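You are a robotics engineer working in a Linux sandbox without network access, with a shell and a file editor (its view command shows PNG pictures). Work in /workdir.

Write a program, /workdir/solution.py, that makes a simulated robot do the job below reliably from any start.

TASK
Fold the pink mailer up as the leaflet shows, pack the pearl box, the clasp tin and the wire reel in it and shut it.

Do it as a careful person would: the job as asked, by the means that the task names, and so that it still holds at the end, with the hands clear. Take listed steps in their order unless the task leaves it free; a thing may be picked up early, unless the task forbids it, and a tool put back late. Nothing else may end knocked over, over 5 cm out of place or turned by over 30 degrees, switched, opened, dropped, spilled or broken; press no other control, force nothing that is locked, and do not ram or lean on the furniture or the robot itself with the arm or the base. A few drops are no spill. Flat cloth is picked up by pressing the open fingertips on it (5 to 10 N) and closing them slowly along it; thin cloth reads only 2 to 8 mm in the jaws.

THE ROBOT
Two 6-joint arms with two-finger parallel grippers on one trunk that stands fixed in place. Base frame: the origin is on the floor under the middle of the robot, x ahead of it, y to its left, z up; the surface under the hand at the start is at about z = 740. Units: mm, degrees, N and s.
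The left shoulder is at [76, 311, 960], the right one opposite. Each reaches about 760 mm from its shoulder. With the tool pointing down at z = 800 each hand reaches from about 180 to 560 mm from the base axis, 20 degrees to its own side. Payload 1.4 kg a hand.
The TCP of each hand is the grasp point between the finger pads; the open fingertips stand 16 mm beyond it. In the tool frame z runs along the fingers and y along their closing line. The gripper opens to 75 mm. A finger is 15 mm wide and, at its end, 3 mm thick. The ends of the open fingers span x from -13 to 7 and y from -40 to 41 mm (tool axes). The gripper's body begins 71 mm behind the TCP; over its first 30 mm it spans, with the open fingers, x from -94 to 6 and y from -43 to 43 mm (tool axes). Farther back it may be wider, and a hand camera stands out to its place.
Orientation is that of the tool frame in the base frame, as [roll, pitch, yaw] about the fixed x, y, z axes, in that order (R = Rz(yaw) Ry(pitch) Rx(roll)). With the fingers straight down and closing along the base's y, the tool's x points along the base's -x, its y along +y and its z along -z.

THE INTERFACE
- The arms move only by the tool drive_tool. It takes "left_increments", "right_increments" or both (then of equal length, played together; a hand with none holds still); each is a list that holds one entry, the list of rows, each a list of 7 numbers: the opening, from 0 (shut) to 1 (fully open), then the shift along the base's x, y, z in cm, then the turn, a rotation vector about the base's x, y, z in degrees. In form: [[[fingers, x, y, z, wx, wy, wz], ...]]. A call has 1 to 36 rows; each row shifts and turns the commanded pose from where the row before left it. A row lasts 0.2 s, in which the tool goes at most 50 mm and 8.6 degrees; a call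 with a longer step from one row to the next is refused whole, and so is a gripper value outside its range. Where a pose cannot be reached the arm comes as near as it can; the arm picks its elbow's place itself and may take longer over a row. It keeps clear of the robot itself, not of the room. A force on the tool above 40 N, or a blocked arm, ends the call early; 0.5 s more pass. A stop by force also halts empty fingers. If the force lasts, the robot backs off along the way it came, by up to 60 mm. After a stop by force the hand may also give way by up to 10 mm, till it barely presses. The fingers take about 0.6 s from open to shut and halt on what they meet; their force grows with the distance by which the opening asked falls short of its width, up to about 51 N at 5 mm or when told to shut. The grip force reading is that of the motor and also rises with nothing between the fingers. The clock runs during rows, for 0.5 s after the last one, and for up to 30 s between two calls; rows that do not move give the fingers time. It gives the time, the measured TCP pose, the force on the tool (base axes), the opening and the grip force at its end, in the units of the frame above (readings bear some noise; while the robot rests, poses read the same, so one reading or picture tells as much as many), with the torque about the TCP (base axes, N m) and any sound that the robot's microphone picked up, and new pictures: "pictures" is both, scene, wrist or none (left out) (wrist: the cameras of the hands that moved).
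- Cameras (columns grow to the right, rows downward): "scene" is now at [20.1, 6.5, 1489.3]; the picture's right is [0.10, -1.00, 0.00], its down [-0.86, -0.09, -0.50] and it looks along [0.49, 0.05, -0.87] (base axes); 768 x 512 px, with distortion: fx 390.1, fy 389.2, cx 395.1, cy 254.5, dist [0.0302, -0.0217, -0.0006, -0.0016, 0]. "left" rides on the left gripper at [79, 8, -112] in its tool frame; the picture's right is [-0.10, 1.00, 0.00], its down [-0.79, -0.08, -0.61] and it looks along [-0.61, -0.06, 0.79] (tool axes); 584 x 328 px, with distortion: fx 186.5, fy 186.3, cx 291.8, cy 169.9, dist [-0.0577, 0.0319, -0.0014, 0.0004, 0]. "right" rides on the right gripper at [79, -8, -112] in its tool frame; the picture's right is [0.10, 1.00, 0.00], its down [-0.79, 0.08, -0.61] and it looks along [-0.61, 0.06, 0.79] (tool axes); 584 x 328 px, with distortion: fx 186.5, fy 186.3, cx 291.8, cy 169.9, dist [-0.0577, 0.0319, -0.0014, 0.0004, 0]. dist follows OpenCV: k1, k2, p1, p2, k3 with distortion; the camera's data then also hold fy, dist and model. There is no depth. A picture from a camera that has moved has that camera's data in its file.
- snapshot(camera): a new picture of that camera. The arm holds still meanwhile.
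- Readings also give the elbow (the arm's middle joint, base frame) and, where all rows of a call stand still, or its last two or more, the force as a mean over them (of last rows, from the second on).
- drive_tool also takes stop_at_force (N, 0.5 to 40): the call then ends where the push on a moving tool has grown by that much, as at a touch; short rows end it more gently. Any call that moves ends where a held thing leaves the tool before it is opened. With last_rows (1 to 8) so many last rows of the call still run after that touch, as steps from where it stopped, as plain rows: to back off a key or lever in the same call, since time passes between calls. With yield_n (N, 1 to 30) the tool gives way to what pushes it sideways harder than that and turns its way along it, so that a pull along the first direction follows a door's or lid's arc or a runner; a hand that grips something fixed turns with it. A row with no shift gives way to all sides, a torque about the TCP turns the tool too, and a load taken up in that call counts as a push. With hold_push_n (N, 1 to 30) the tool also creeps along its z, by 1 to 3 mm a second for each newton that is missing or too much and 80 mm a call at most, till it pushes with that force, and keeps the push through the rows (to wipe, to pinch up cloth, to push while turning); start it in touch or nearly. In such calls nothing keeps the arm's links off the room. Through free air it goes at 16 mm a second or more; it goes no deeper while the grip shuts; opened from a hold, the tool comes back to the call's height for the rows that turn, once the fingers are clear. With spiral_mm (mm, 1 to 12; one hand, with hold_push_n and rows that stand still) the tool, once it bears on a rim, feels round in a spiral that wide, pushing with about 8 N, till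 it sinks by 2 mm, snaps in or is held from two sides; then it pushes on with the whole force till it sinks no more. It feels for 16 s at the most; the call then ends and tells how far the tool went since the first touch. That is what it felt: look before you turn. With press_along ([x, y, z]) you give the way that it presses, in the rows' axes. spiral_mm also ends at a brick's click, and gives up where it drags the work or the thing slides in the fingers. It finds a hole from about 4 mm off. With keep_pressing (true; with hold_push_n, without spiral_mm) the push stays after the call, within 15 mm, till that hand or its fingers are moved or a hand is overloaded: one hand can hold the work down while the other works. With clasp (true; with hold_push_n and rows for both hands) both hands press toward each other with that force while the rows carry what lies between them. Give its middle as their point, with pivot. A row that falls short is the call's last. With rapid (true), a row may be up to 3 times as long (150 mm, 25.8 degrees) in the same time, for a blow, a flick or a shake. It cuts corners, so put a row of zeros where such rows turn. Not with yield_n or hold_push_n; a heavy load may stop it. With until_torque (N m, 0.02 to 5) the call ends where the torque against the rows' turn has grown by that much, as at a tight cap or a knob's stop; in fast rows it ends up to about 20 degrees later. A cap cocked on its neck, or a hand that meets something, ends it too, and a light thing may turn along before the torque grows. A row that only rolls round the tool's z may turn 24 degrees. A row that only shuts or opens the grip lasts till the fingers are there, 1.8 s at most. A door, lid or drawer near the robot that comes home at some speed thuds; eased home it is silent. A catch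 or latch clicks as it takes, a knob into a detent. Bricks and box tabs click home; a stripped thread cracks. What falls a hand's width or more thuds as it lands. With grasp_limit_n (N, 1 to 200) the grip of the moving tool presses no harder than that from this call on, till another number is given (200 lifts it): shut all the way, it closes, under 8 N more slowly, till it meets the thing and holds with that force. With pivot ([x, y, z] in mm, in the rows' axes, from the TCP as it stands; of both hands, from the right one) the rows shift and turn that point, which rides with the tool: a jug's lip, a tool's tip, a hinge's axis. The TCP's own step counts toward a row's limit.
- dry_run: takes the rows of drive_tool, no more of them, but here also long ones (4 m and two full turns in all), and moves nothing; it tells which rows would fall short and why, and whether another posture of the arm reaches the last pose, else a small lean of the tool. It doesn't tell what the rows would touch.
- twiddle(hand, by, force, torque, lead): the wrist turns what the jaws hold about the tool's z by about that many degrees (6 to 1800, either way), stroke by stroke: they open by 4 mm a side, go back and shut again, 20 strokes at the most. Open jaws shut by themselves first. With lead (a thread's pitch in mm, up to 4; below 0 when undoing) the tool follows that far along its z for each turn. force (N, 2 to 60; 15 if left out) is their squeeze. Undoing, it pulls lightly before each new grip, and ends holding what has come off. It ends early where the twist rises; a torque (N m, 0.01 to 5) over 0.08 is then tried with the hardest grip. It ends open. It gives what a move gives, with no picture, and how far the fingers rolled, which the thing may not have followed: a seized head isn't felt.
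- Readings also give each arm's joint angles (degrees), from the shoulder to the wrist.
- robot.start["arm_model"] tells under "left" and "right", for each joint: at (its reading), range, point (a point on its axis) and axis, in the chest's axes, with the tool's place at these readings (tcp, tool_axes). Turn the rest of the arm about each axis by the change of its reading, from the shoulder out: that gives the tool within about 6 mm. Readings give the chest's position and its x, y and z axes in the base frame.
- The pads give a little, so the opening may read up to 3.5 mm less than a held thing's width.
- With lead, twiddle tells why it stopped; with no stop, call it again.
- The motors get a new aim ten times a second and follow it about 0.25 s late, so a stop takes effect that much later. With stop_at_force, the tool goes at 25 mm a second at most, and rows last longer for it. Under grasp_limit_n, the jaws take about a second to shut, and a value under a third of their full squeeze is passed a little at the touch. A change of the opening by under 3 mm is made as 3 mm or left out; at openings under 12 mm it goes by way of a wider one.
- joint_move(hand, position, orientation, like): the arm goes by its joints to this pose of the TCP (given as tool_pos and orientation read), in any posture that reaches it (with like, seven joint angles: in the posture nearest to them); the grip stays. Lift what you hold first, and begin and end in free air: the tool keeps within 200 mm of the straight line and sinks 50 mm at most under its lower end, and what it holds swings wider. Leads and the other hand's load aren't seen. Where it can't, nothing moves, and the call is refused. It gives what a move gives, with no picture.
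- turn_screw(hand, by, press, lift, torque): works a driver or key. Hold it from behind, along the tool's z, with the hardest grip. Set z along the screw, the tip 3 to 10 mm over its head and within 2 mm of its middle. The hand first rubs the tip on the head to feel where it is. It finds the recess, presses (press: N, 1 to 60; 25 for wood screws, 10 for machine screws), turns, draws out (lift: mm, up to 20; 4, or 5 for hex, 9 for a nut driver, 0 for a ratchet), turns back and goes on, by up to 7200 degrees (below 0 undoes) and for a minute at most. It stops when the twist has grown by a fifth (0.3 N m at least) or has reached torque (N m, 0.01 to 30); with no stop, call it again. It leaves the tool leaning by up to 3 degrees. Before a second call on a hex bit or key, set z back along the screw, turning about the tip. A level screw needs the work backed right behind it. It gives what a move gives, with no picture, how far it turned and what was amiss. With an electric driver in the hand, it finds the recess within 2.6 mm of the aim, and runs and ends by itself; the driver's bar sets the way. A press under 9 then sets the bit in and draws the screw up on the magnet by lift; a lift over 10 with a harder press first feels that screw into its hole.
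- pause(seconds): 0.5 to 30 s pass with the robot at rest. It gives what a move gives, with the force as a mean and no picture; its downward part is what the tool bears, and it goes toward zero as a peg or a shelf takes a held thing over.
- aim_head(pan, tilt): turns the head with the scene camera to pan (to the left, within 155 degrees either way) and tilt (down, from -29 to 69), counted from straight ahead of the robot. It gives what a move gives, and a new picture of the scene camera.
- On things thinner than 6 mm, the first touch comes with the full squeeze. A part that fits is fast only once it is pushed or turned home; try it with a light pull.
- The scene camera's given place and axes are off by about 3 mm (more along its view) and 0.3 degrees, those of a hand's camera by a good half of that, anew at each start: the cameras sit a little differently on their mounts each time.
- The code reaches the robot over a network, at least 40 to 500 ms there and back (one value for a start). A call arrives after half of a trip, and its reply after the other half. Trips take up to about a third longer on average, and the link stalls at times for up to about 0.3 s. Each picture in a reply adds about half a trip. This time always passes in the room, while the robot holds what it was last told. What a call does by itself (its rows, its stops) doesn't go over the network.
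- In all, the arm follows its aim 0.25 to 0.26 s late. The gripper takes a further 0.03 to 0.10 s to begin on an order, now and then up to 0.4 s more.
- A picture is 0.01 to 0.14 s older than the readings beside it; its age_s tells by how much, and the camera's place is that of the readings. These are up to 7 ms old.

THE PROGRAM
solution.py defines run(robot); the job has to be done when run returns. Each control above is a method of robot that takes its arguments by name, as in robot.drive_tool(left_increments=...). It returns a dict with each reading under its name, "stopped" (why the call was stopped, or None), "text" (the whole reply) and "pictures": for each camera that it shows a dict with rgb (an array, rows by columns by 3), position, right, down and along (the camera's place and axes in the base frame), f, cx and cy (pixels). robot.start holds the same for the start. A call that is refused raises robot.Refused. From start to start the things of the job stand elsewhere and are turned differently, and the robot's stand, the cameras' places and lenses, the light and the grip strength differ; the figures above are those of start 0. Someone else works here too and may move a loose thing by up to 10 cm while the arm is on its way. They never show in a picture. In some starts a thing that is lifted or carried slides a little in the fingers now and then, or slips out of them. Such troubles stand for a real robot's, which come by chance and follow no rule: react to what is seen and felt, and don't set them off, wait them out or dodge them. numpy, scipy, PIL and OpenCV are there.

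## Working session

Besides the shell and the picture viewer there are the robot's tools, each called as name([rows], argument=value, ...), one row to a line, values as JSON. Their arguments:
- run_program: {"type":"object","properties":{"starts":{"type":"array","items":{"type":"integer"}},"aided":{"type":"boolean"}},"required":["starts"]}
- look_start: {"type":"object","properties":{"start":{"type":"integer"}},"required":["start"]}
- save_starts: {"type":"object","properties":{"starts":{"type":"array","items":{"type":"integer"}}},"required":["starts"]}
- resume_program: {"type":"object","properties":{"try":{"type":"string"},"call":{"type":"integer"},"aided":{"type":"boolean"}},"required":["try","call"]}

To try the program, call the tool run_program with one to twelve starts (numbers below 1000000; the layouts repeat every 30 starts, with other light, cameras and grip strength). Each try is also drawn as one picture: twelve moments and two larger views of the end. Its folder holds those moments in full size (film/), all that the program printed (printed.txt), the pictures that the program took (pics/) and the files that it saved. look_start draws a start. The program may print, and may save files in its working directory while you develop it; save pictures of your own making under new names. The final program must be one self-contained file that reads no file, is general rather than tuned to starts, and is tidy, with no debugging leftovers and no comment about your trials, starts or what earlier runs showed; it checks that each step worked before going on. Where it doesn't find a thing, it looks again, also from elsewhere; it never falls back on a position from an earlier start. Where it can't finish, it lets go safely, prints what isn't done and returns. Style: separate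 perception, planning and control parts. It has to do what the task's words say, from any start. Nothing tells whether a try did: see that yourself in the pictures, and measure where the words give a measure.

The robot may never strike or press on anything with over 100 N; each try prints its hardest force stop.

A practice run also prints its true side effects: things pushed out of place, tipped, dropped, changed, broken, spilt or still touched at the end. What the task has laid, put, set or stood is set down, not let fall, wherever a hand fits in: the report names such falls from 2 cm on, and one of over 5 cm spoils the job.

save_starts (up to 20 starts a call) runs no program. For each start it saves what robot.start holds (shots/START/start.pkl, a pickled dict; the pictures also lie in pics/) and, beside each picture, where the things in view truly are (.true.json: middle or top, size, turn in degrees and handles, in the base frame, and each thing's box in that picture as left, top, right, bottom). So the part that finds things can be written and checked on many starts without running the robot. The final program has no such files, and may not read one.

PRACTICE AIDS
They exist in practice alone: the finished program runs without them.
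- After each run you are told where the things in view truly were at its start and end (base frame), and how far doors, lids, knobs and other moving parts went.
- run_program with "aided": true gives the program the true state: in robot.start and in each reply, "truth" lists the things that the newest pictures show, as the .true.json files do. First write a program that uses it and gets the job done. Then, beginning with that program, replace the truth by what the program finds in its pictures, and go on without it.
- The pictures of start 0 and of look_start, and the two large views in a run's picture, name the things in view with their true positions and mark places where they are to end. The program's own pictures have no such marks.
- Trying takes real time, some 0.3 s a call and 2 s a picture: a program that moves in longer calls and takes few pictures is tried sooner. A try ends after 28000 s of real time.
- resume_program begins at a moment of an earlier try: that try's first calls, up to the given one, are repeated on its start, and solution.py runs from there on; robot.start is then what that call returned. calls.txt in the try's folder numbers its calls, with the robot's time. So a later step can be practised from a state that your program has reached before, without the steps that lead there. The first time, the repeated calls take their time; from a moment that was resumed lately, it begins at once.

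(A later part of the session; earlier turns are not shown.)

```bash
cd /workdir && cat src/e_planning.py
```

```text
# ======================================================================================
# Planning: goals for the fingertips, in the mailer's frame unless said otherwise
# ======================================================================================

@dataclass
class Goal:
    """Where the fingertips are to be, how far apart, and the force that they are to exert.

    The force acts at `contact`, a point in the frame of the fingertips.
    """
    pose: Pose
    gap: float = 0.0
    force: np.ndarray = field(default_factory=lambda: np.zeros(3))
    contact: np.ndarray = field(default_factory=lambda: np.zeros(3))

    def towards(self, other, share):
        return Goal(self.pose.towards(other.pose, share), other.gap,
                    self.force + share * (other.force - self.force),
                    self.contact + share * (other.contact - self.contact))

    def seen_from(self, frame):
        """This goal, given in a frame, in the coordinates that the frame is given in."""
        return replace(self, pose=frame @ self.pose, force=frame.R @ self.force)

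    def shifted(self, x=0.0, y=0.0, z=0.0):
        return Goal(self.pose.shifted(vec(x, y, z)), self.gap)

    def backed(self, distance):
        return self.shifted(*-distance * self.pose.R[:, 2])

    def opened(self, gap):
        return Goal(self.pose, gap)

    def pushing(self, force):
        return replace(self, force=force)


def slant(side, azimuth, elevation, roll=0.0):
    """Tool orientation for work on the mailer.

    The fingers point towards the lid at azimuth 0 and inward from the hand's own side at 90,
    and elevation tips them down. At roll 0 the jaws close level, with the camera underneath.
    """
    ahead = vec(-SIGN[side] * sin(azimuth), cos(azimuth), 0)
    beside = vec(-SIGN[side] * cos(azimuth), -sin(azimuth), 0)
    below = -ahead * sin(elevation) - EZ * cos(elevation)
    return tool_axes(ahead * cos(elevation) - EZ * sin(elevation), below * cos(roll) + beside * sin(roll))


def reach(side, outward, y, z, *angles):
    """A goal so far out on the hand's own side, with the tool slanted by the angles."""
    return Goal(Pose(vec(SIGN[side] * outward, y, z), slant(side, *angles)))


def bearing_down(axes, press, lean=0.1):
    """A downward force that leans a little along the fingers, so that they do not slide back."""
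    return press * (lean * unit(axes[:, 2] * vec(1, 1, 0)) - EZ)


def panel_pose(name, angles):
    return Mailer(None).folded(angles).placements()[name]


def crease_moment(name, angle, rest=0.0, set_share=0.6):
    """Moment (N mm) to hold a crease that rested at `rest` and takes a set as it is bent farther."""
    width = np.ptp(PANELS[name].outline @ PANELS[name].axis)
    return 0.026 * width * max(0, angle - max(rest, set_share * (angle - 12)))


# ---- Places to wait and to look from ------------------------------------------------

WORK_PLACE, SHUTTING_PLACE = on_table(440, 0, -90), on_table(428, 0, -90)
FIRST_VIEWS = [(250, 100, 180, 35, 25, -70), (150, -40, 120, 35, 75, -80),
               (240, -100, 200, 85, 30, 95), (130, 0, 120, 105, 85, 100)]
CLOSE_VIEWS = [(130, 40, 60, 40, 70, -90), (130, 60, 100, 105, 55, 20), (200, -100, 110, 90, 30, 55),
               (150, -30, 160, 15, 25, -50), (140, -120, 120, 0, 85, 45)]


def clear_of_table(side):
    """In the robot's frame: high up and out of the scene camera's way."""
    return Goal(Pose(vec(255, -470 * SIGN[side], 985), tool_axes(-EZ, -EX)))


def gate(side):
    """In the robot's frame: beside the standing lid, with the hand camera on the box."""
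    return reach(side, 200, -50, 190, 75, 45).seen_from(WORK_PLACE)


def viewpoint(side, view):
    """In the robot's frame: a pose from which the hand camera sees the flat blank."""
    return reach(side, *view).opened(FULL_GAP).seen_from(on_table(410, 0, -90))


# ---- Sliding the blank on the table -------------------------------------------------

SLIDE_SPOTS = {f"{side} {name}": vec(SIGN[side] * x, y, CARD) for side in SIDES for name, x, y in
               (("front ear", 120, -88), ("back ear", 120, 88), ("outer wall", 130, 0), ("lid wing", 110, 185))}


def square_place(table):
    """Where the blank lies for lifting its front wall and side walls."""
    return on_table(max(395, table.edge + 80), 0, -90)


def lifting_place(table):
    """Where the right hand can take the lid by its wing."""
    return on_table(max(400, table.edge + 112), -85, -128)


def short_of_leaflet(mailer, frame, table):
    """The frame, drawn towards the robot as far as the mailer needs to stay clear of the leaflet."""
    return frame.shifted(-EX * max(0, mailer.placed(frame).corners()[:, 0].max() - table.leaflet + 16))


def slide_frames(mailer, target, table, share=1.0, count=6):
    """The mailer's frames along a share of its way to a target."""
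    middle, start = vec(0, 50, 0), mailer.frame
    frames = [start]
    for s in np.linspace(0, share, count)[1:]:
        R = start.towards(target, s).R
        frame = Pose((1 - s) * start.apply(middle) + s * target.apply(middle) - R @ middle, R)
        frames.append(short_of_leaflet(mailer, frame, table))
    return frames


def heading_from(model, point):
    return np.degrees(np.arctan2(point[1] - model.foot[1], point[0] - model.foot[0]))


def pointing(heading, elevation):
    ahead = vec(cos(heading), sin(heading), 0)
    return tool_axes(ahead * cos(elevation) - EZ * sin(elevation), -ahead)


def ease(model, pose):
    """How comfortably an arm takes a pose: clear of its joint limits and of the robot's trunk."""
    q = model.joints(pose)
    nearest = min(pose.apply(vec(76, 0, -127))[0], model.chain(q)[0][4][0])
    return min(model.margin(pose), q[2] - 40, (nearest - 180) / 3)


def slide_tracks(model, spots, frames, table):
    """The tracks that one hand can follow with a spot of the blank, as (elevation, poses)."""
    for spot in spots:
        points = np.array([frame.apply(spot) for frame in frames])
        if max(table.edge + 28, 280) < points[:, 0].min() and points[:, 0].max() < table.leaflet - 90:
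            for elevation in (88, 80, 72, 64):
                poses = [Pose(p, pointing(heading_from(model, points.mean(0)), elevation)) for p in points]
                if min(ease(model, pose) for pose in poses) > 12:
                    yield elevation, poses
                    break


def plan_slide(models, mailer, target, table):
    """In the robot's frame: poses of two fingertips that drag the blank as far as they can, or None."""
    poses = mailer.placements()
    spots = [spot for name, spot in SLIDE_SPOTS.items() if poses[name].apply(spot)[2] < 3 * CARD]
    for share in (1, 0.8, 0.65, 0.5, 0.4, 0.3, 0.2):
        frames = slide_frames(mailer, target, table, share)
        pairs = [(min(left_elevation, right_elevation) + 0.1 * min(np.linalg.norm(left[0].p - right[0].p), 300),
                  {LEFT: left, RIGHT: right})
                 for (left_elevation, left), (right_elevation, right)
                 in product(*(list(slide_tracks(models[side], spots, frames, table)) for side in SIDES))
                 if min(a.p[1] - b.p[1] for a, b in zip(left, right)) > 170]
        if pairs:
            return max(pairs, key=lambda pair: pair[0])[1]
    return None


def dragging(poses, press=5.0, friction=0.7):
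    """Goals that come down on the first pose and pull the card through the others."""
    ways = np.gradient([pose.p for pose in poses], axis=0)
    pulls = [press * (friction * way / max(np.linalg.norm(way), 1.5) - EZ) for way in ways]
    return [Goal(poses[0]).shifted(z=-1), Goal(poses[0], 0, -press * EZ)] + [
        Goal(pose, 0, pull) for pose, pull in zip(poses, pulls)]


# ---- Raising a flat flap ------------------------------------------------------------

class Pinch:
    """One fingertip bears on the card behind a crease, and the other swings the flap's edge up."""

    PRESS, BEHIND, SWING = 17.0, 7.0, (8, 16, 25, 34, 44)

    def __init__(self, side, name, spot, azimuth, elevation):
        self.side, self.name, self.panel = side, name, PANELS[name]
        self.span = self.panel.length + self.BEHIND
        gap = min(FULL_GAP, self.span + 8)
        middle = vec(*spot, 0) + self.panel.outward * (gap / 2 - self.BEHIND)
        upright = Goal(Pose(middle, slant(side, azimuth, elevation)), gap)
        self.hover = upright.shifted(z=75)
        self.start = Goal(upright.pose.turned(-3 * self.panel.axis, middle), gap)
        self.inner = EY * np.sign(self.start.pose.R[:, 1] @ -self.panel.outward)
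        self.force = bearing_down(upright.pose.R, self.PRESS, 0.15)

    def landing(self):
        finger = self.inner * self.start.gap / 2
        return [replace(self.start, contact=finger), replace(self.start, force=self.force, contact=0.6 * finger)]

    def pivot(self, tip):
        """Where the inner fingertip bears, once the hand has landed."""
        return vec(*Pose(tip.p, self.start.pose.R).apply(self.inner * self.start.gap / 2)[:2], 2)

    def swung(self, pivot, angle, width, load=1.0, share=1.0):
        R, finger = turn(self.panel.axis * angle) @ self.start.pose.R, self.inner * width / 2
        return Goal(Pose(pivot - R @ finger, R), 0, load * (self.force - 3 * self.panel.outward), share * finger)

    def release(self, pivot, width, gap):
        eased = self.swung(pivot, 0.7 * self.SWING[-1], width, 0.25)
        free = eased.opened(gap)
        return [eased, free.shifted(z=2), free.shifted(z=5), free.backed(30).shifted(z=10), self.hover.opened(gap)]


FRONT_PINCH = Pinch(RIGHT, "front wall", (40, -56.5), 90, 65)
WING_PINCH = Pinch(RIGHT, "right lid wing", (87, 190), 0, 50)
HEM_PINCHES = [Pinch(side, side + " inner wall", (168.1 * SIGN[side], 0), 0, 68) for side in SIDES]


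# ---- Holding the base down ----------------------------------------------------------

@dataclass
class Hold:
    """A hand's hold on the mailer, and the way by which it comes and goes."""
    side: str
    goal: Goal
    way: list


def floor_hold(side, outward, y, angles, way):
    """Shut fingertips that press on the base; the way is given as offsets from them."""
    spot = reach(side, outward, y, CARD, *angles)
    return Hold(side, spot.pushing(bearing_down(spot.pose.R, 15)),
                [spot.shifted(SIGN[side] * out, back, up) for out, back, up in way + [(0, 0, 6)]])


LIFT_HOLD = floor_hold(LEFT, -15, -12, (5, 53, -85), [(0, -15, 77)])
BACK_HOLD = floor_hold(LEFT, 0, -14, (0, 35, -90), [(0, 0, 77)])
FRONT_HOLD = floor_hold(LEFT, 78, 25, (77, 51, -25), [(40, -25, 110), (5, -5, 50)])
SIDE_HOLDS = {side: floor_hold(side, 58, -9, (14, 62, 12), [(10, -30, 110), (0, -5, 50)]) for side in SIDES}


def bracing(hold, push):
    """The holding hand's goal while the other one pushes: it takes up what friction does not."""
    level, down = push.force * vec(1, 1, 0), max(0, -push.force[2])
    size = max(np.linalg.norm(level), 1e-6)
    return hold.goal.pushing(hold.goal.force * max(0.65, 1 - down / 30)
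                             - 0.8 * level * max(0, size - 0.35 * down) / size)


# ---- Back and front walls -----------------------------------------------------------

def lifting(wall, wing=None, gap=0.0, rest=None):
    """The right jaws on the lid's wing, which they bend back flat as they raise the back wall.

    They push through the lid's crease, so that only the wall's crease is bent.
    """
    wing = np.interp(wall, (0, 50, 102), (33, 12, -15)) if wing is None else wing
    poses = Mailer(None).folded({"back wall": wall, "right lid wing": wing}).placements()
    jaws = poses["right lid wing"] @ Pose(vec(121, 188, 0),
                                          tool_axes(-vec(cos(20), sin(20), 0), vec(sin(20), -cos(20), 0)))
    moment = 0 if rest is None else crease_moment("back wall", wall + 8, rest) + 25 * cos(wall)
    return Goal(jaws, gap, poses["lid"].R[:, 2] * moment / WALL,
                jaws.inverse().apply(poses["lid"].apply(vec(50, HALF_DEPTH + WALL, 0))))


def behind_back_wall(angle, rest):
    stages = (40, 62, 90, 102, 120, 135, 150)
    axes = slant(RIGHT, np.interp(angle, stages, (80, 88, 96, 98, 104, 106, 106)),
                 np.interp(angle, stages, (21, 21, 23, 26, 32, 38, 42)), 90)
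    wall = panel_pose("back wall", {"back wall": angle})
    moment = (crease_moment("back wall", angle, rest, 0.55) + 25 * cos(angle) * (angle > rest)
              + 18 * max(0, angle - 140))
    return Goal(Pose(wall.apply(vec(70, HALF_DEPTH + 54, -4.5)), axes), 0, wall.R @ vec(0, -0.14, 1) * moment / 54)


def before_front_wall(angle, rest):
    """The finger's flank wedges the wall's edge up, and its tip takes over on the face."""
    wall = panel_pose("front wall", {"front wall": angle})
    moment = crease_moment("front wall", angle, rest) + 25 * max(0, angle - 137)
    axes = slant(RIGHT, *vec(75, 64, -20) + vec(-25, -32, -55) * np.clip((angle - 45) / 105, 0, 1))
    if angle < 65:
        point = wall.apply(vec(-28, -HALF_DEPTH - WALL, -1.5)) + 14 * axes[:, 2] - 5.5 * EY
        point[2] = max(point[2], 7)
        force, contact = EY * moment / (WALL * max(sin(angle), 0.2)), -14 * EZ
    else:
        point, force, contact = wall.apply(vec(-28, -HALF_DEPTH - 50, -5)), wall.R[:, 2] * moment / 50, 0 * EZ
    return Goal(Pose(point, axes), 0, force - 0.25 * force[1] * EX, contact)


def behind_ear(side, end, wall, angle, rest=0.0):
    name, stages = f"{side} {end} ear", (0, 45, 90, 120, 152)
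    first, last = {BACK: (vec(88, 36, 60), vec(12, 42, 10)), FRONT: (vec(35, 42, -15), vec(88, 46, 5))}[end]
    ear = panel_pose(name, {end + " wall": wall, name: angle})
    height = np.interp(angle, stages, (10, 15, 24, 17, 10))
    force = ear.R[:, 2] * crease_moment(name, angle, rest) / 43
    force[2] += 0 if rest else np.interp(angle, stages, (0, 0.4, 0, -1.2, -1.8))
    return Goal(Pose(ear.apply(vec(SIGN[side] * 138, END_SIGN[end] * (HALF_DEPTH + height), -5)),
                     slant(side, *first + (last - first) * np.clip(angle / 152, 0, 1))), 0, force)


def righting(side, end, angle):
    """A fingertip on the outside of the front wall, or of the lid above the back wall."""
    outward, radius, angles = {BACK: (112, 125, (84, 36)), FRONT: (70, 45, (35, 48, -10))}[end]
    wall = panel_pose(end + " wall", {end + " wall": angle})
    point = wall.apply(vec(SIGN[side] * outward, END_SIGN[end] * (HALF_DEPTH + radius), -5))
    return Goal(Pose(point, slant(side, *angles)), 0, wall.R[:, 2] * 40 / radius * (angle > 85))


def before_wing(side, angle):
    """A fingertip on the inner face of a wing of the standing lid."""
    wing = panel_pose(side + " lid wing", {"back wall": 87, side + " lid wing": angle})
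    return Goal(Pose(wing.apply(vec(SIGN[side] * 127, 181.5, 5)), slant(side, 35, 40)))


# ---- Side walls ---------------------------------------------------------------------

# Outer wall's angle, angle of the two creases beyond it, the lower fingertip's distance from
# the last crease, gap, elevation, lean towards the lid, and the force outward and upward.
ROLL_STAGES = [(8, 24, 45, 0, 30, 0, 0, 0.4), (30, 37, 45, 0, 28, 0, -0.5, 0.2), (50, 44, 45, 0, 24, 4, -0.8, 0),
               (55, 48, 45, 30, 22, 6, -0.8, 0), (60, 54, 45, 60, 20, 8, -1, -0.3),
               (70, 75, 45, 60, 32, 18, -1.2, -1), (78, 100, 47, 56, 60, 30, -1.2, -1.5),
               (85, 125, 50, 50, 81, 30, -1.5, -2), (89, 150, 50, 36, 89, 30, -2, -2.5),
               (90, 166, 48, 22, 90, 30, -1, -2)]


def rolling(side, outer, bend, distance, gap, elevation, lean, outward, upward):
    """The jaws astride a side wall as it is rolled over its ears."""
    s, top = SIGN[side], max(0, bend - 18 * max(0, 1 - bend / 70)) / 2
    inner = panel_pose(side + " inner wall",
                       {side + " outer wall": outer, side + " wall top": top, side + " inner wall": bend - top})
    axes = turn(EX * lean) @ slant(side, np.interp(elevation, (30, 70), (78, 90)), elevation, 90)
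    across = axes[:, 1] * np.sign(axes[:, 1] @ vec(-s * sin(elevation), 0, cos(elevation)))
    point = inner.apply(vec(s * (168.1 + distance), -8, -CARD / 2))
    return Goal(Pose(point - across * gap / 2, axes), gap, vec(s * outward, 0, upward))


def rolled(side):
    return rolling(side, 90, 180, 45, 10, 90, 30, 0, 0).opened(20)


def roll_entry(side):
    return [reach(side, outward, -8, z, 78, 30, 90) for outward, z in ((255, 70), (245, 8), (217, 8))]


def on_wall_top(side, z, press=0.0):
    goal = reach(side, 94, -5, z, 40, 70)
    return goal.pushing(bearing_down(goal.pose.R, press))


def locked_side(side):
    return {f"{side} {name}": angle for name, angle in
            (("back ear", 90), ("front ear", 90), ("outer wall", 90), ("wall top", 81), ("inner wall", 98))}


# ---- The lid ------------------------------------------------------------------------

TRAY = {"back wall": 88, "front wall": 88, **locked_side(LEFT), **locked_side(RIGHT)}


def lid_lean(mailer):
    """How far the lid is lowered, as if the back wall stood as it does in TRAY."""
    return mailer.angles["lid"] + mailer.angles["back wall"] - TRAY["back wall"]


def lid_poses(lean, tuck=0.0, wing=88.0):
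    angles = {"lid": lean, "tuck": tuck, "left lid wing": wing, "right lid wing": wing}
    return Mailer(None).folded({**TRAY, **angles}).placements()


def front_wall_grip(side, gap=0.0):
    return reach(side, 38, -57, 40, 90, 55).opened(gap)


def curling(lean, tuck, gap=0.0, loaded=False):
    """The right jaws on the tuck's corner."""
    poses = lid_poses(lean, tuck)
    lid = poses["lid"]
    jaws = poses["tuck"] @ Pose(vec(62, 267, 0), tool_axes(-vec(sin(68), cos(68), 0), vec(-cos(68), sin(68), 0)))
    moment = 4.3 * (tuck - 0.6 * max(0, tuck - 12)) - 4.5 * (lean + 0.6 * max(0, -lean - 12))
    return Goal(jaws, gap, -lid.R[:, 2] * moment / 109.5 * loaded, jaws.inverse().apply(lid.apply(vec(10, 229, 0))))


def wing_grip(side, wing, lean, gap=0.0, down=0.0):
    s = SIGN[side]
    jaws = Pose(vec(s * 127, 193.5, 0), tool_axes(vec(-s, -1, 0), vec(s, -1, 0)))
    return Goal(lid_poses(lean, wing=wing)[side + " lid wing"] @ jaws, gap, -down * EZ)


def on_ridge(lean, tuck, down=0.0):
    """The right fingertips on the tuck, just beyond its crease."""
    point = lid_poses(lean, tuck)["tuck"].apply(vec(15, 237, -CARD / 2))
    return Goal(Pose(point + 3 * EZ, slant(RIGHT, 85, 56)), 0, -down * EZ)


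def astride_ridge(lean, tuck, down=0.0, wide=False):
    """The right jaws across the tuck's crease, one on the tuck and one on the lid."""
    poses = lid_poses(lean, tuck)
    front = poses["tuck"].apply(vec(10, 270, -CARD / 2))
    span = poses["lid"].apply(vec(10, 173, -CARD / 2)) - front
    gap, tilt = (74, -10) if wide else (np.linalg.norm(span), np.degrees(np.arctan2(span[2], span[1])))
    axes = turn(EX * tilt) @ slant(RIGHT, 90, 60)
    return Goal(Pose(front + vec(0, cos(tilt), sin(tilt)) * gap / 2 - 2 * axes[:, 2], axes), gap, -down * EZ)


def tucking(lean, tuck):
    """The jaws curl the tuck in behind the front wall while they lower the lid."""
    return [astride_ridge(lean + 3, tuck + 10, 1, True), astride_ridge(44, 86, 2, True)] + [
        astride_ridge(*stage) for stage in ((48, 94, 2.5), (50, 106, 3.5), (51, 120, 4), (59, 120, 4), (66, 117, 4))]


def on_lid(lean, down=0.0):
    point = lid_poses(lean)["lid"].apply(vec(0, 211.5, -CARD / 2))
    return Goal(Pose(point + 3 * EZ, slant(RIGHT, 70, 68)), 0, -down * EZ)


# ---- The things to be packed --------------------------------------------------------

OPEN_GAP = 68.0


@dataclass
class Grasp:
    """In the robot's frame: a way to take an item, and how awkward it is."""
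    pose: Pose
    elevation: float
    cost: float


def around_item(spot, axes, floor):
    """The fingertips' pose when the jaws are round the middle of an item."""
    return Pose(vec(spot[0], spot[1], floor + ITEM_HEIGHT / 2) + 5 * axes[:, 2], axes)


def packing_elevation(item):
    return 74 if item.round else 57


def plan_grasp(model, item, elevations=(90, 82, 74, 66, 57, 50, 45), leans=(0, -6, 6, -12, 12)):
    """The easiest grasp of an item as it lies, or None. The jaws square up a box that is askew."""
    if item.round:
        turns = [(heading_from(model, item.pose.p) + by, 0.05 * abs(by)) for by in range(-90, 91, 30)]
    else:
        turns = [(yaw_of(item.pose) + end + by, 0.9 * abs(by)) for end in (0, 180) for by in range(-24, 25, 12)]
    grasps = []
    for (heading, cost), elevation, lean in product(turns, elevations, leans):
        axes = turn(lean * vec(cos(heading), sin(heading), 0)) @ pointing(heading, elevation)
        pose = around_item(item.pose.p, axes, TABLE_Z + 0.45 * abs(lean))
        room = 8 + min(ease(model, pose), ease(model, pose.shifted(60 * EZ)))
        if room > 0:
            cost += 2 * abs(lean) + 0.1 * abs(elevation - 70) + 2 * max(0, 15 - room)
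            grasps.append(Grasp(pose, elevation, cost))
    return min(grasps, key=lambda grasp: grasp.cost, default=None)


def plan_packing_grasp(model, item):
    """A grasp that leaves the item level when the hand reaches into the box."""
    return plan_grasp(model, item, [packing_elevation(item)], [0])


def packing_hands(items):
    """The round things go to one end of the box each, and the other one between them."""
    round_ones = sorted((item for item in items if item.round), key=lambda item: -item.pose.p[1])
    return {**{item.name: LEFT if item.pose.p[1] > 0 else RIGHT for item in items},
            **{item.name: side for item, side in zip(round_ones, SIDES)}}


def packing_way(side, item):
    """The way into the box, past the standing lid, down to the item's place."""
    if item.round:
        axes = turn(EX * 11) @ slant(side, 90, packing_elevation(item))
        place = around_item((SIGN[side] * (item.width / 2 + 29), 2), axes, CARD + 4.4)
    else:
        place = around_item((0, 5), slant(side, 0, packing_elevation(item)), CARD)
    return [Goal(place).shifted(SIGN[side] * outward - place.p[0] * (outward > 0), y, z) for outward, y, z in
            ((250, -40, 60), (160, -35, 85), (0, -25, 85), (0, -6, 55), (0, 0, 18), (0, 0, 1))]


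def working_area(mailer, table):
    """In the robot's frame: the part of the table that the mailer or a hand will sweep."""
    frames = slide_frames(mailer, square_place(table), table, count=16) + [lifting_place(table), WORK_PLACE]
    points = [mailer.placed(frame).corners() for frame in frames]
    points.append(WORK_PLACE.apply(list(product((-365, 365), (-150, 110), [0]))))
    return cv2.convexHull(np.vstack(points)[:, :2].astype(np.float32))


def room_from(area, point):
    return -cv2.pointPolygonTest(area, (float(point[0]), float(point[1])), True)


def plan_parking(model, item, others, area, table):
    """In the robot's frame: the best spot outside the working area to set an item down, or None."""
    spots = []
    for spot in table_grid(np.arange(280, 620, 20.0), np.arange(-560, 561, 20.0)).reshape(-1, 3):
        room = min([room_from(area, spot) - 55] + [np.linalg.norm(spot - other.pose.p) - 95 for other in others])
        if room > 0 and table.holds(spot, 45):
            pose = around_item(spot, pointing(heading_from(model, spot), packing_elevation(item)), TABLE_Z)
            comfort = min(ease(model, pose), ease(model, pose.shifted(60 * EZ)))
            if comfort > 4:
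                spots.append((np.linalg.norm(spot - item.pose.p) - 8 * min(comfort, 16) - min(room, 25), spot))
    return min(spots, key=lambda entry: entry[0])[1] if spots else None
```

```bash
cd /workdir && cat src/f_control.py src/g_job.py
```

```text
# ======================================================================================
# Control
# ======================================================================================

class Hand:
    """State of one arm: what it was last told and what it last read."""

    MOST_LAG, MOST_TWIST = 106.0, 20.5    # aimed farther off than this, an arm counts as blocked

    def __init__(self, side, reply):
        self.side = side
        self.model = ArmModel(side)
        self.read(reply)
        self.aim, self.trim = self.q.copy(), np.zeros(6)
        self.goal = Goal(self.tip, self.gap)

    def read(self, reply):
        orientation = Rotation.from_euler("xyz", reply[self.side + "_orientation"], degrees=True)
        self.tcp = Pose(vec(*reply[self.side + "_tool_pos"]), orientation.as_matrix())
        self.q = self.model.read_joints(self.tcp)
        self.gap = min(reply[self.side + "_finger_gap"], FULL_GAP)
        self.force = -vec(*reply[self.side + "_force"])

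    @property
    def tip(self):
        return self.model.tip(self.q - UNSEEN_FLEX * (self.aim - self.q))

    def forget_aim(self):
        """After a stop the robot goes on from where it stands, not from where it was sent."""
        self.aim = self.q.copy()
        self.trim = np.zeros(6)
        self.goal = Goal(self.tip, self.goal.gap)

    def aim_for(self, goal):
        q = self.model.joints(goal.pose)
        wind_up = (1 + UNSEEN_FLEX) * self.model.wind_up(q, goal.force, goal.pose.apply(goal.contact))
        slack = self.model.read_tcp(q).inverse() @ self.model.read_tcp(q + wind_up)
        wind_up /= max(1.0, np.linalg.norm(slack.p) / self.MOST_LAG,
                       np.linalg.norm(turn_vector(slack.R)) / self.MOST_TWIST)
        return np.clip(q + wind_up, JOINT_LOW + 2, JOINT_HIGH - 2)


class Motion:
    """Moves the two soft arms along goals for their true fingertips."""

    ROW_TIME, MAX_ROWS = 0.2, 36

    def __init__(self, robot):
        self.robot = robot
        self.hands = {side: Hand(side, robot.start) for side in SIDES}
        self.reply = robot.start

    def __getitem__(self, side):
        return self.hands[side]

    def _rows(self, hand, aims):
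        """Rows of drive_tool that lead through these (joint aim, gap) pairs."""
        rows, before = [], hand.model.read_tcp(hand.aim)
        for q, gap in aims:
            after = hand.model.read_tcp(q)
            shift, spin = after.p - before.p, turn_vector(after.R @ before.R.T)
            parts = int(max(np.linalg.norm(shift) / 48, np.linalg.norm(spin) / 8.4)) + 1
            rows += [[float(v) for v in (gap / FULL_GAP, *shift / parts / 10, *spin / parts)]] * parts
            before = after
        return rows

    def _play(self, aims, rest=0, **options):
        rows = {side: self._rows(self[side], aims[side]) for side in aims}
        count = max(len(r) for r in rows.values()) + rest
        for side, r in rows.items():
            r += [[r[-1][0]] + [0.0] * 6] * (count - len(r))
            self[side].aim = aims[side][-1][0]
        for first in range(0, count, self.MAX_ROWS):
            self.reply = self.robot.drive_tool(
                **{side + "_increments": [r[first:first + self.MAX_ROWS]] for side, r in rows.items()},
                **options)
            for hand in self.hands.values():
                hand.read(self.reply)
            if self.reply["stopped"] or "short" in self.reply["text"]:
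                for side in SIDES if self.reply["stopped"] else rows:
                    self[side].forget_aim()
                raise Setback(self.reply["stopped"] or "a pose is out of reach")

    def move(self, paths, speed=120.0, rest=0, keep_trim=False, **options):
        """Leads the hands along straight lines through lists of goals, in step with each other."""
        aims = {side: [] for side in paths}
        for index in range(max(len(goals) for goals in paths.values())):
            legs = {side: (self[side].goal, goals[min(index, len(goals) - 1)])
                    for side, goals in paths.items()}
            length = max(max(np.linalg.norm(b.pose.p - a.pose.p),
                             3 * np.linalg.norm(turn_vector(b.pose.R @ a.pose.R.T)),
                             3 * np.linalg.norm(b.force - a.force)) for a, b in legs.values())
            count = int(length / (speed * self.ROW_TIME)) + 1
            for side, (a, b) in legs.items():
                aims[side] += [(self[side].aim_for(a.towards(b, (k + 1) / count)), b.gap)
                               for k in range(count)]
                self[side].goal = b
        for side, path in aims.items():
            hand, old_trim = self[side], self[side].trim
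            if not keep_trim:
                last_leg = path[-1][0] - (path[-3][0] if len(path) > 2 else hand.aim - old_trim)
                hand.trim = JOINT_FRICTION * np.tanh(last_leg / 0.5)
            aims[side] = [(q + old_trim + (hand.trim - old_trim) * (k + 1) / len(path), gap)
                          for k, (q, gap) in enumerate(path)]
        self._play(aims, rest, **options)

    def travel(self, goals, **options):
        """Takes the hands through free air to one goal each, joint by joint."""
        for _ in range(3):
            self._swing(goals, **options)
            astray = [side for side in goals if np.abs(self[side].aim - self[side].q).max() > 1.2]
            for side in astray:
                self[side].forget_aim()
            if not astray:
                return

    def _swing(self, goals, **options):
        ends = {side: self[side].aim_for(goal) for side, goal in goals.items()}
        count = int(max(np.linalg.norm((ends[side] - self[side].aim) * vec(1.4, 1.4, 1.3, 1.2, 1, 1))
                        for side in goals) / 7) + 2
        shares = np.linspace(0, 1, count + 1)[1:]
        shares = (shares + shares ** 2 * (3 - 2 * shares)) / 2
        aims = {}
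        for side, goal in goals.items():
            hand, way = self[side], ends[side] - self[side].aim
            hand.goal, hand.trim = goal, JOINT_FRICTION * np.tanh(way / 0.5)
            aims[side] = [(hand.aim + s * (way + hand.trim), goal.gap) for s in shares]
        self._play(aims, **options)

    def settle(self, *sides, tolerance=1.2, tries=3, ignore=None):
        """Trims the aims till the fingertips are at their goals, but for the direction `ignore`."""
        for _ in range(tries):
            aims = {}
            for side in sides:
                hand = self[side]
                tip, goal = hand.tip, hand.goal.pose
                miss, twist = goal.p - tip.p, turn_vector(goal.R @ tip.R.T)
                if ignore is not None:
                    miss = miss - ignore * (miss @ ignore)
                if np.linalg.norm(miss) > tolerance or np.linalg.norm(twist) > tolerance:
                    step = hand.model.joints(Pose(tip.p + miss, goal.R)) - hand.model.joints(tip)
                    step *= min(1.0, 4.0 / np.abs(step).max())
                    hand.trim = hand.trim + step
                    aims[side] = [(hand.aim + step / 2, hand.goal.gap), (hand.aim + step, hand.goal.gap)]
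            if not aims:
                return
            self._play(aims)

    def land(self, side, goal):
        """Goes the last bit from where the hand truly is, making up for its sag."""
        hand = self[side]
        hand.goal = replace(hand.goal, pose=hand.tip)
        hand.trim = hand.aim - hand.aim_for(hand.goal)
        self.move({side: [goal]}, speed=30, keep_trim=True)

    def set_gap(self, gaps, limit=None):
        """Opens or shuts the fingers where the hands stand, and waits for them."""
        for side, gap in gaps.items():
            self[side].goal = replace(self[side].goal, gap=gap)
        options = {} if limit is None else {"grasp_limit_n": limit}
        self._play({side: [(self[side].aim, gap)] for side, gap in gaps.items()}, rest=3, **options)




class Hands:
    """Both hands at work on the mailer, with goals given in its frame."""

    def __init__(self, motion):
        self.motion, self.frame, self.hold = motion, WORK_PLACE, None

    def tip(self, side):
        return self.frame.inverse() @ self.motion[side].tip

    def move_both(self, paths, **options):
        self.motion.move({side: [goal.seen_from(self.frame) for goal in goals]
                          for side, goals in paths.items()}, **options)

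    def move(self, side, goals, **options):
        self.move_both({side: goals}, **options)

    def travel(self, goals):
        self.motion.travel({side: goal.seen_from(self.frame) for side, goal in goals.items()})

    def approach(self, side, way, tolerance=2.0):
        """Travels to the first goal of a way and follows the rest of it."""
        self.travel({side: way[0]})
        self.move(side, way[1:])
        self.motion.settle(side, tolerance=tolerance)

    def rest(self, place, sides=SIDES):
        """Takes to their resting places those hands that are not there yet."""
        goals = {side: place(side) for side in sides
                 if np.linalg.norm(self.motion[side].tip.p - place(side).pose.p) > 20}
        if goals:
            self.motion.travel(goals)

    def press_down(self, hold):
        """Lands the hand that hovers at the start of the hold's way."""
        self.move(hold.side, hold.way[1:])
        self.motion.settle(hold.side, tolerance=2)
        self.hold = hold
        self.move(hold.side, [hold.goal.shifted(z=-1), hold.goal], speed=80, keep_trim=True)

    def push(self, goals, **options):
        """Moves the free hand, with the holding one braced against its force."""
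        side = self.hold.side
        self.move_both({OTHER[side]: goals, side: [bracing(self.hold, goal) for goal in goals]}, **options)

    def let_go(self):
        hold, self.hold = self.hold, None
        slack = Goal(Pose(self.tip(hold.side).p, hold.goal.pose.R))
        self.move(hold.side, [slack, slack.opened(hold.way[-1].gap)], speed=100, rest=2)
        self.move(hold.side, hold.way[::-1], speed=100)

    def withdraw(self):
        """After a setback: eases off, draws the hands back the way that they point, and rests them."""
        holder = self.hold and self.hold.side
        for side in sorted(SIDES, key=lambda s: s == holder):
            hand = self.motion[side]
            slack = Goal(hand.tip, min(FULL_GAP, hand.gap + 14) * (hand.gap > 1))
            with suppress(Setback):
                if side == holder:
                    self.let_go()
                elif np.linalg.norm(slack.pose.p - self.frame.p) < 400:
                    self.motion.move({side: [slack]}, rest=2)
                    self.motion.move({side: [slack.backed(25).shifted(z=5), slack.backed(75).shifted(z=30)]})
            with suppress(Setback):
                self.rest(gate, [side])


# ======================================================================================
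# The job
# ======================================================================================

class Job:
    """The steps of the job. Each is checked with the cameras and repeated if it has not worked."""

    def __init__(self, robot):
        self.robot = robot
        self.motion = Motion(robot)
        self.hands = Hands(self.motion)
        self.eyes = Eyes(robot, self.motion.hands)
        self.packers = {}

    def steps(self):
        return [("finding the mailer and the three things", self.survey),
                ("clearing the space for the blank", self.clear_space),
                ("laying the blank square", self.lay_square),
                ("lifting the flaps off the table", self.lift_flaps),
                ("folding the back wall up", self.fold_back_wall),
                ("folding the front wall up", self.fold_front_wall),
                ("folding the four ears in", self.fold_ears),
                ("rolling and locking the left side wall", lambda: self.lock_side(LEFT)),
                ("rolling and locking the right side wall", lambda: self.lock_side(RIGHT)),
                ("packing the three things", self.pack),
                ("shutting the lid", self.shut)]

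    # ---- Looking and checking -------------------------------------------------------

    @property
    def mailer(self):
        return self.eyes.mailer

    @property
    def angles(self):
        return self.eyes.mailer.angles

    def look(self, expected=None, cameras=SIDES):
        self.eyes.look(expected, cameras)
        self.hands.frame = self.mailer.frame

    def confirm(self):
        """With a hand about to touch the mailer: makes sure that it has not been moved meanwhile."""
        if self.eyes.mailer_has_moved():
            raise Setback("the mailer has been moved")

    def work(self, action, expected, done, trouble, cameras=SIDES, tries=3):
        """Repeats an action, and a look at the creases that it should change, till it is done."""
        for _ in range(tries):
            try:
                action()
            except Setback:
                self.hands.withdraw()
            self.look(expected, cameras)
            if done():
                return
        raise Failure(trouble)

    def unchanged(self, *creases):
        return {name: self.angles[name] for name in creases}

    def survey(self):
        self.eyes.turn_head()
        for place in (clear_of_table, gate, clear_of_table):
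            self.hands.rest(place)
            if self.eyes.survey():
                break
        else:
            raise Failure("the flat mailer is not to be seen")
        self.calibrate(FIRST_VIEWS)
        self.find(self.eyes.items)

    def calibrate(self, views):
        """Shows the blank to the hand cameras from several sides, to learn how the arms truly stand."""
        for _ in range(3):
            sightings = []
            for view in views:
                with suppress(Setback):
                    self.motion.travel({side: viewpoint(side, view) for side in SIDES}, rest=2, pictures="wrist")
                    sightings += [self.eyes.mailer_sight(side, self.motion.reply) for side in SIDES]
            self.hands.rest(clear_of_table)
            before = self.mailer.frame
            self.look()
            if apart(before, self.mailer.frame) < 3:
                self.eyes.calibrate([self.eyes.mailer_sight(Eyes.SCENE)] + sightings)
                self.hands.frame = self.mailer.frame
                return
        raise Failure("the blank does not lie still")

    def find(self, items):
        """Looks for the items with one camera after another, and from other places, till all are seen."""
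        for place, pan in ((clear_of_table, 0), (gate, 0), (clear_of_table, 25), (gate, -25)):
            self.hands.rest(place)
            if pan:
                self.eyes.turn_head(pan)
            for camera in (Eyes.SCENE,) + SIDES:
                items = items and self.eyes.spot(camera, items)
            if pan:
                self.eyes.turn_head()
            if not items:
                return
        raise Failure("not to be seen: " + ", ".join(item.name for item in items))
< truncated lines 334-493 >
...ch is FRONT_PINCH else 30)

    def lift_flap(self, pinch, place, tolerance):
        def action():
            self.slide(place, tolerance)
            self.pinch_up(pinch)

        self.work(action, {pinch.name: 17}, lambda: self.angles[pinch.name] > 12,
                  f"the {pinch.name} stays flat", [pinch.side], tries=4)

    def pinch_up(self, pinch):
        side, hand = pinch.side, self.motion[pinch.side]
        self.hands.rest(clear_of_table, [OTHER[side]])
        self.hands.travel({side: pinch.start.shifted(z=60)})
        self.confirm()
        self.hands.move(side, [pinch.start.shifted(z=7)])
        self.motion.settle(side)
        self.hands.move(side, pinch.landing(), speed=60, keep_trim=True)
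        pivot = pinch.pivot(self.hands.tip(side))
        self.hands.move(side, [pinch.swung(pivot, 0, pinch.span, share=0.6)],
                        keep_trim=True, rest=5, grasp_limit_n=8)
        width = hand.gap + 2
        with suppress(Setback):
            self.hands.move(side, [pinch.swung(pivot, angle, width) for angle in pinch.SWING],
                            keep_trim=True, speed=70, rest=15)
        self.hands.move(side, pinch.release(pivot, width, min(FULL_GAP, hand.gap + 12)), keep_trim=True, speed=80)

    def fold_back_wall(self):
        self.work(self.lift_back_wall, {"back wall": 52, "lid": 3, "right lid wing": 0},
                  lambda: self.angles["back wall"] > 38, "the back wall does not rise")
        self.work(self.tip_back_wall, {"back wall": 84, "lid": 0, **self.unchanged("right lid wing", "right back ear")},
                  lambda: self.angles["back wall"] > 76, "the back wall does not stay up")

    def lift_back_wall(self, top=102):
        """Raises the back wall by the lid's wing, far enough for a finger to get behind it."""
        place = lifting_place(self.eyes.table)
        if self.angles["back wall"] < 8 and self.angles["right lid wing"] < 12:
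            self.lift_flap(WING_PINCH, place, 14)
        self.slide(place, 30)
        self.hands.rest(clear_of_table)
        self.hold_down(LIFT_HOLD)
        rest, sprung = max(0, self.angles["back wall"]), 0.55 * top
        start = lifting(rest, max(self.angles["right lid wing"] + 8, 33 - rest), 26)
        self.hands.approach(RIGHT, [start.shifted(45, 0, 60), start.shifted(40, 0, 3)], 1.5)
        self.hands.move(RIGHT, [start], speed=50, keep_trim=True)
        self.motion.set_gap({RIGHT: 0}, limit=200)
        self.hands.push([lifting(angle, rest=rest) for angle in np.linspace(rest, top, 10)[1:]], speed=70)
        self.motion.settle(RIGHT, tolerance=2)
        self.robot.pause(seconds=5)
        free = lifting(sprung, 3, 24)
        self.hands.push([lifting(angle, rest=sprung) for angle in (90, 75)]
                        + [free.opened(0), free, free.backed(50)], speed=70)
        self.finish(RIGHT)

    def tip_back_wall(self, top=150):
        """Bends the back wall far forward, from where it springs back upright."""
        self.slide(WORK_PLACE, 14)
        self.hands.rest(gate)
        self.hold_down(BACK_HOLD)
        rest = self.angles["back wall"]
        start, end = behind_back_wall(rest - 13, rest), behind_back_wall(75, 88)
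        self.hands.approach(RIGHT, [start.shifted(95, -5, 15), start])
        self.hands.move(RIGHT, [behind_back_wall(angle, rest) for angle in np.linspace(rest, top, 10)], speed=60)
        self.motion.settle(RIGHT)
        self.robot.pause(seconds=8)
        self.hands.move(RIGHT, [behind_back_wall(angle, 88) for angle in (135, 120, 105, 90)]
                        + [end, end.shifted(100, 0, 15)], speed=80)
        self.finish(RIGHT)

    def fold_front_wall(self):
        self.work(self.tip_front_wall, {"front wall": 86, **self.unchanged("back wall", "lid")},
                  lambda: self.angles["front wall"] > 74, "the front wall does not stay up")

    def tip_front_wall(self, top=152):
        self.hold_down(FRONT_HOLD)
        rest = self.angles["front wall"]
        start = before_front_wall(rest, rest).shifted(y=-16)
        self.hands.approach(RIGHT, [start.shifted(z=70), start])
        arc = [angle for angle in (20, 30, 45, 60, 75, 90, 105, 120, 135, 143, top) if angle > rest]
        self.hands.push([before_front_wall(angle, rest) for angle in arc], speed=60)
        self.motion.settle(RIGHT)
        self.robot.pause(seconds=6)
        end = before_front_wall(80, 90)
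        self.hands.push([before_front_wall(angle, 88) for angle in (135, 120, 105, 90)]
                        + [end.shifted(y=-15), end.shifted(40, -25, 60)], speed=80)
        self.finish(RIGHT)

    def open_ears(self, side):
        return [end for end in (BACK, FRONT) if self.angles[f"{side} {end} ear"] < 72]

    def fold_ears(self):
        for side in SIDES:
            expected = {f"{side} {end} ear": 86 for end in (BACK, FRONT)}
            self.work(lambda: self.turn_ears_in(side), {**expected, **self.unchanged("back wall", "front wall", "lid")},
                      lambda: not self.open_ears(side), f"the {side} ears do not stay in")

    def turn_ears_in(self, side, top=152):
        self.hold_down(SIDE_HOLDS[OTHER[side]])
        s = SIGN[side]
        for end in self.open_ears(side):
            wall = self.angles[end + " wall"]
            start, done = behind_ear(side, end, wall, -32), behind_ear(side, end, wall, 70, 90)
            self.hands.approach(side, [start.shifted(s * 50, 0, 60), start.shifted(s * 25, 0, 8), start])
            self.hands.push([behind_ear(side, end, wall, angle) for angle in (0, 20, 45, 70, 90, 110, 130, 140, top)],
                            speed=60)
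            self.motion.settle(side, ignore=EZ)
            self.robot.pause(seconds=4)
            self.hands.push([behind_ear(side, end, wall, angle, 90) for angle in (130, 110, 90)]
                            + [done, done.shifted(s * 70, -20, 50)], speed=80)
        self.finish(side)

    def lock_side(self, side):
        hem = {name: angle for name, angle in locked_side(side).items() if "ear" not in name}
        expected = {**hem, "back wall": 90, "front wall": 90, **self.unchanged("lid", side + " lid wing")}
        self.work(lambda: self.roll_side(side), expected,
                  lambda: self.angles[side + " outer wall"] > 80 and sum(self.angles[name] for name in hem) > 245,
                  f"the {side} side wall does not lock")
        self.eyes.mailer = self.mailer.folded(locked_side(side))

    def roll_side(self, side):
        self.hold_down(SIDE_HOLDS[OTHER[side]])
        for end in (BACK, FRONT):
            if self.angles[end + " wall"] < 85:
                self.right_wall(side, end)
        if self.angles[side + " lid wing"] > 8:
            self.flatten_wing(side)
        *way, under = roll_entry(side)
        self.hands.approach(side, way, 1.2)
        self.hands.move(side, [under], speed=40, keep_trim=True)
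        self.hands.push([rolling(side, *stage) for stage in ROLL_STAGES] + [rolled(side)], speed=50)
        self.motion.set_gap({side: 0}, limit=200)
        self.motion.set_gap({side: 30})
        self.hands.move(side, [rolled(side).opened(30).backed(70), on_wall_top(side, 85), on_wall_top(side, 71)])
        self.motion.settle(side, tolerance=2)
        self.hands.move(side, [on_wall_top(side, 66), on_wall_top(side, 66, 14)], speed=50, keep_trim=True)
        self.hands.move(side, [on_wall_top(side, 68), on_wall_top(side, 110)])
        self.finish(side)

    def right_wall(self, side, end):
        """Nudges a wall upright, so that its ear lies where the side wall will close over it."""
        s, start, done = SIGN[side], righting(side, end, 52), righting(side, end, 80)
        way_in, way_out = {BACK: ((s * 70, -15, 25), [(s * 90, 0, 20), (s * 120, -90, 20)]),
                           FRONT: ((s * 20, -10, 60), [(s * 20, -10, 60)])}[end]
        self.hands.approach(side, [start.shifted(*way_in), start])
        self.hands.push([righting(side, end, angle) for angle in (70, 94)], speed=50)
        self.motion.settle(side)
        self.hands.push([done] + [done.shifted(*offset) for offset in way_out])

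    def flatten_wing(self, side):
        """Bends a wing back out of the way of the hand that rolls the side wall."""
        self.hands.travel({side: before_wing(side, 45).backed(50)})
        self.hands.move(side, [before_wing(side, angle) for angle in (45, 15, -18)], speed=60)
        self.motion.settle(side, tolerance=2)
        self.robot.pause(seconds=2)
        self.hands.move(side, [before_wing(side, 20), before_wing(side, 20).backed(70)])

    # ---- Shutting -------------------------------------------------------------------

    def shut(self):
        wings = [side + " lid wing" for side in SIDES]
        self.look(self.unchanged("lid", "tuck", *wings))
        self.work(self.curl_tuck, {"lid": -3, "tuck": 53}, lambda: self.angles["tuck"] > 42, "the tuck stays straight")
        self.work(self.lower_wings_in, {"lid": 32, "tuck": 64, **dict.fromkeys(wings, 87)},
                  lambda: lid_lean(self.mailer) > 26 and min(self.angles[name] for name in wings) > 76,
                  "the lid's wings do not stay inside")
        self.work(self.tuck_in, {"lid": 63, "tuck": 105},
                  lambda: lid_lean(self.mailer) > 52 and self.angles["tuck"] > 85, "the tuck does not go in")
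        self.work(self.press_lid, {"lid": 90, "tuck": 88}, lambda: lid_lean(self.mailer) > 85, "the lid does not stay shut")
        self.hands.rest(clear_of_table)

    def take_front_wall(self, side, place):
        """Takes the box by its front wall, slides it to the place and holds it there."""
        open_grip = front_wall_grip(side, 36)
        self.hands.travel({side: open_grip.backed(70)})
        self.confirm()
        self.hands.move(side, [open_grip])
        self.motion.settle(side)
        self.motion.set_gap({side: 0}, limit=200)
        hold = Hold(side, front_wall_grip(side).pushing(-9 * EZ), [open_grip.backed(70), open_grip])
        self.hands.hold, self.hands.frame = hold, place
        self.hands.move(side, [front_wall_grip(side)], speed=60)
        self.motion.settle(side)
        self.hands.move(side, [hold.goal], keep_trim=True)
        shift = place @ self.mailer.frame.inverse()
        for item in filter(self.is_packed, self.eyes.items):
            item.pose = shift @ item.pose
        self.eyes.mailer = self.mailer.placed(place)
        self.look()

    def curl_tuck(self, top=116, lean=-25):
        """Gives the tuck a set, with the lid leaning back so that it keeps none itself."""
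        self.take_front_wall(LEFT, SHUTTING_PLACE)
        start = curling(lid_lean(self.mailer), self.angles["tuck"], 36)
        self.hands.approach(RIGHT, [start.backed(80), start], 1.2)
        self.motion.set_gap({RIGHT: 0}, limit=200)
        self.hands.push([curling(lean * share, top * share, loaded=True) for share in np.linspace(0, 1, 8)[1:]], speed=70)
        self.motion.settle(RIGHT, tolerance=2)
        self.robot.pause(seconds=3)
        way_back = [curling(*stage) for stage in ((0.8 * lean, 0.8 * top), (-10, 72), (5, 62), (14, 56), (4, 47), (3, 50))]
        self.hands.push(way_back + [way_back[-1].opened(30), way_back[-1].opened(30).backed(85)], speed=70)
        self.finish(RIGHT)

    def lower_wings_in(self, low=36):
        """Both hands fold the wings in and lower the lid by them; then a fingertip takes it on down."""
        def both(wing, lean, **options):
            return {side: wing_grip(side, wing, lean, **options) for side in SIDES}

        def follow(stages, speed):
            self.hands.move_both({side: [stage[side] for stage in stages] for side in SIDES}, speed=speed)
            self.motion.settle(*SIDES, tolerance=1.5)

        lean = lid_lean(self.mailer)
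        starts = {side: wing_grip(side, self.angles[side + " lid wing"], lean, 36) for side in SIDES}
        self.hands.travel({side: start.backed(70) for side, start in starts.items()})
        self.confirm()
        follow([starts], 120)
        self.motion.set_gap(dict.fromkeys(SIDES, 0), limit=200)
        first = min(self.angles[side + " lid wing"] for side in SIDES)
        follow([both(wing, lean, down=1) for wing in np.linspace(first, 92, 7)[1:]], 70)
        follow([both(91, angle, down=1.5) for angle in np.linspace(lean, low, 4)[1:]], 50)
        self.hands.move(LEFT, [wing_grip(LEFT, 91, low, down=2.5)], keep_trim=True)
        self.leave_wing(RIGHT, low)
        self.look({"lid": 30, **self.unchanged("tuck"), "left lid wing": 90, "right lid wing": 87}, [RIGHT])
        ridge = on_ridge(lid_lean(self.mailer), self.angles["tuck"])
        self.hands.approach(RIGHT, [ridge.shifted(70, -10, 30), ridge.shifted(z=22), ridge.shifted(z=7)], 1.2)
        self.hands.move(RIGHT, [ridge.pushing(-3 * EZ)], speed=30, keep_trim=True)
        self.leave_wing(LEFT, low)
        self.hands.move(RIGHT, [on_ridge(angle, 56, 3) for angle in (40, 46, 52)], speed=30, keep_trim=True, rest=15)
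        self.hands.move(RIGHT, [on_ridge(52, 56), on_ridge(46, 56).shifted(z=4), on_ridge(36, 56).shifted(z=25)], speed=25)
        self.hands.rest(gate)

    def leave_wing(self, side, lean):
        slack = wing_grip(side, 90, lean)
        self.hands.move(side, [slack, slack.opened(12)], rest=2, keep_trim=True)
        out = slack.opened(12).backed(28)
        self.hands.move(side, [out, out.shifted(SIGN[side] * 45, 0, 25)], speed=60)
        self.hands.rest(gate, [side])

    def tuck_in(self):
        lean, tuck = lid_lean(self.mailer), self.angles["tuck"]
        start = astride_ridge(lean, tuck, wide=True)
        self.hands.approach(RIGHT, [start.shifted(70, -10, 40), start.shifted(z=35), start.shifted(z=8)], 1.2)
        stages = tucking(lean, tuck)
        for stage in stages:
            self.hands.move(RIGHT, [stage], speed=30, keep_trim=True, grasp_limit_n=200)
        free = stages[-1].opened(stages[-1].gap + 14)
        self.hands.move(RIGHT, [free, free.shifted(z=55)], speed=60)
        self.hands.rest(gate)

    def press_lid(self):
        start = on_lid(lid_lean(self.mailer))
        self.hands.approach(RIGHT, [start.shifted(60, -10, 45), start.shifted(z=35), start.shifted(z=8)])
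        self.hands.move(RIGHT, [on_lid(*stage) for stage in ((max(lid_lean(self.mailer), 72), 2), (82, 3), (92, 6), (92, 12))],
                        speed=30, keep_trim=True, rest=20)
        self.hands.move(RIGHT, [on_lid(92), on_lid(90).shifted(z=50)], speed=30)
        self.hands.rest(gate)


def run(robot):
    job = Job(robot)
    steps = job.steps()
    for index, (_, step) in enumerate(steps):
        try:
            step()
        except (Failure, Setback, robot.Refused) as trouble:
            with suppress(robot.Refused):
                job.hands.withdraw()
            print(f"Stopped: {trouble}. Not done: " + "; ".join(name for name, _ in steps[index:]) + ".")
            return
    print("The mailer is folded, packed and shut.")
```

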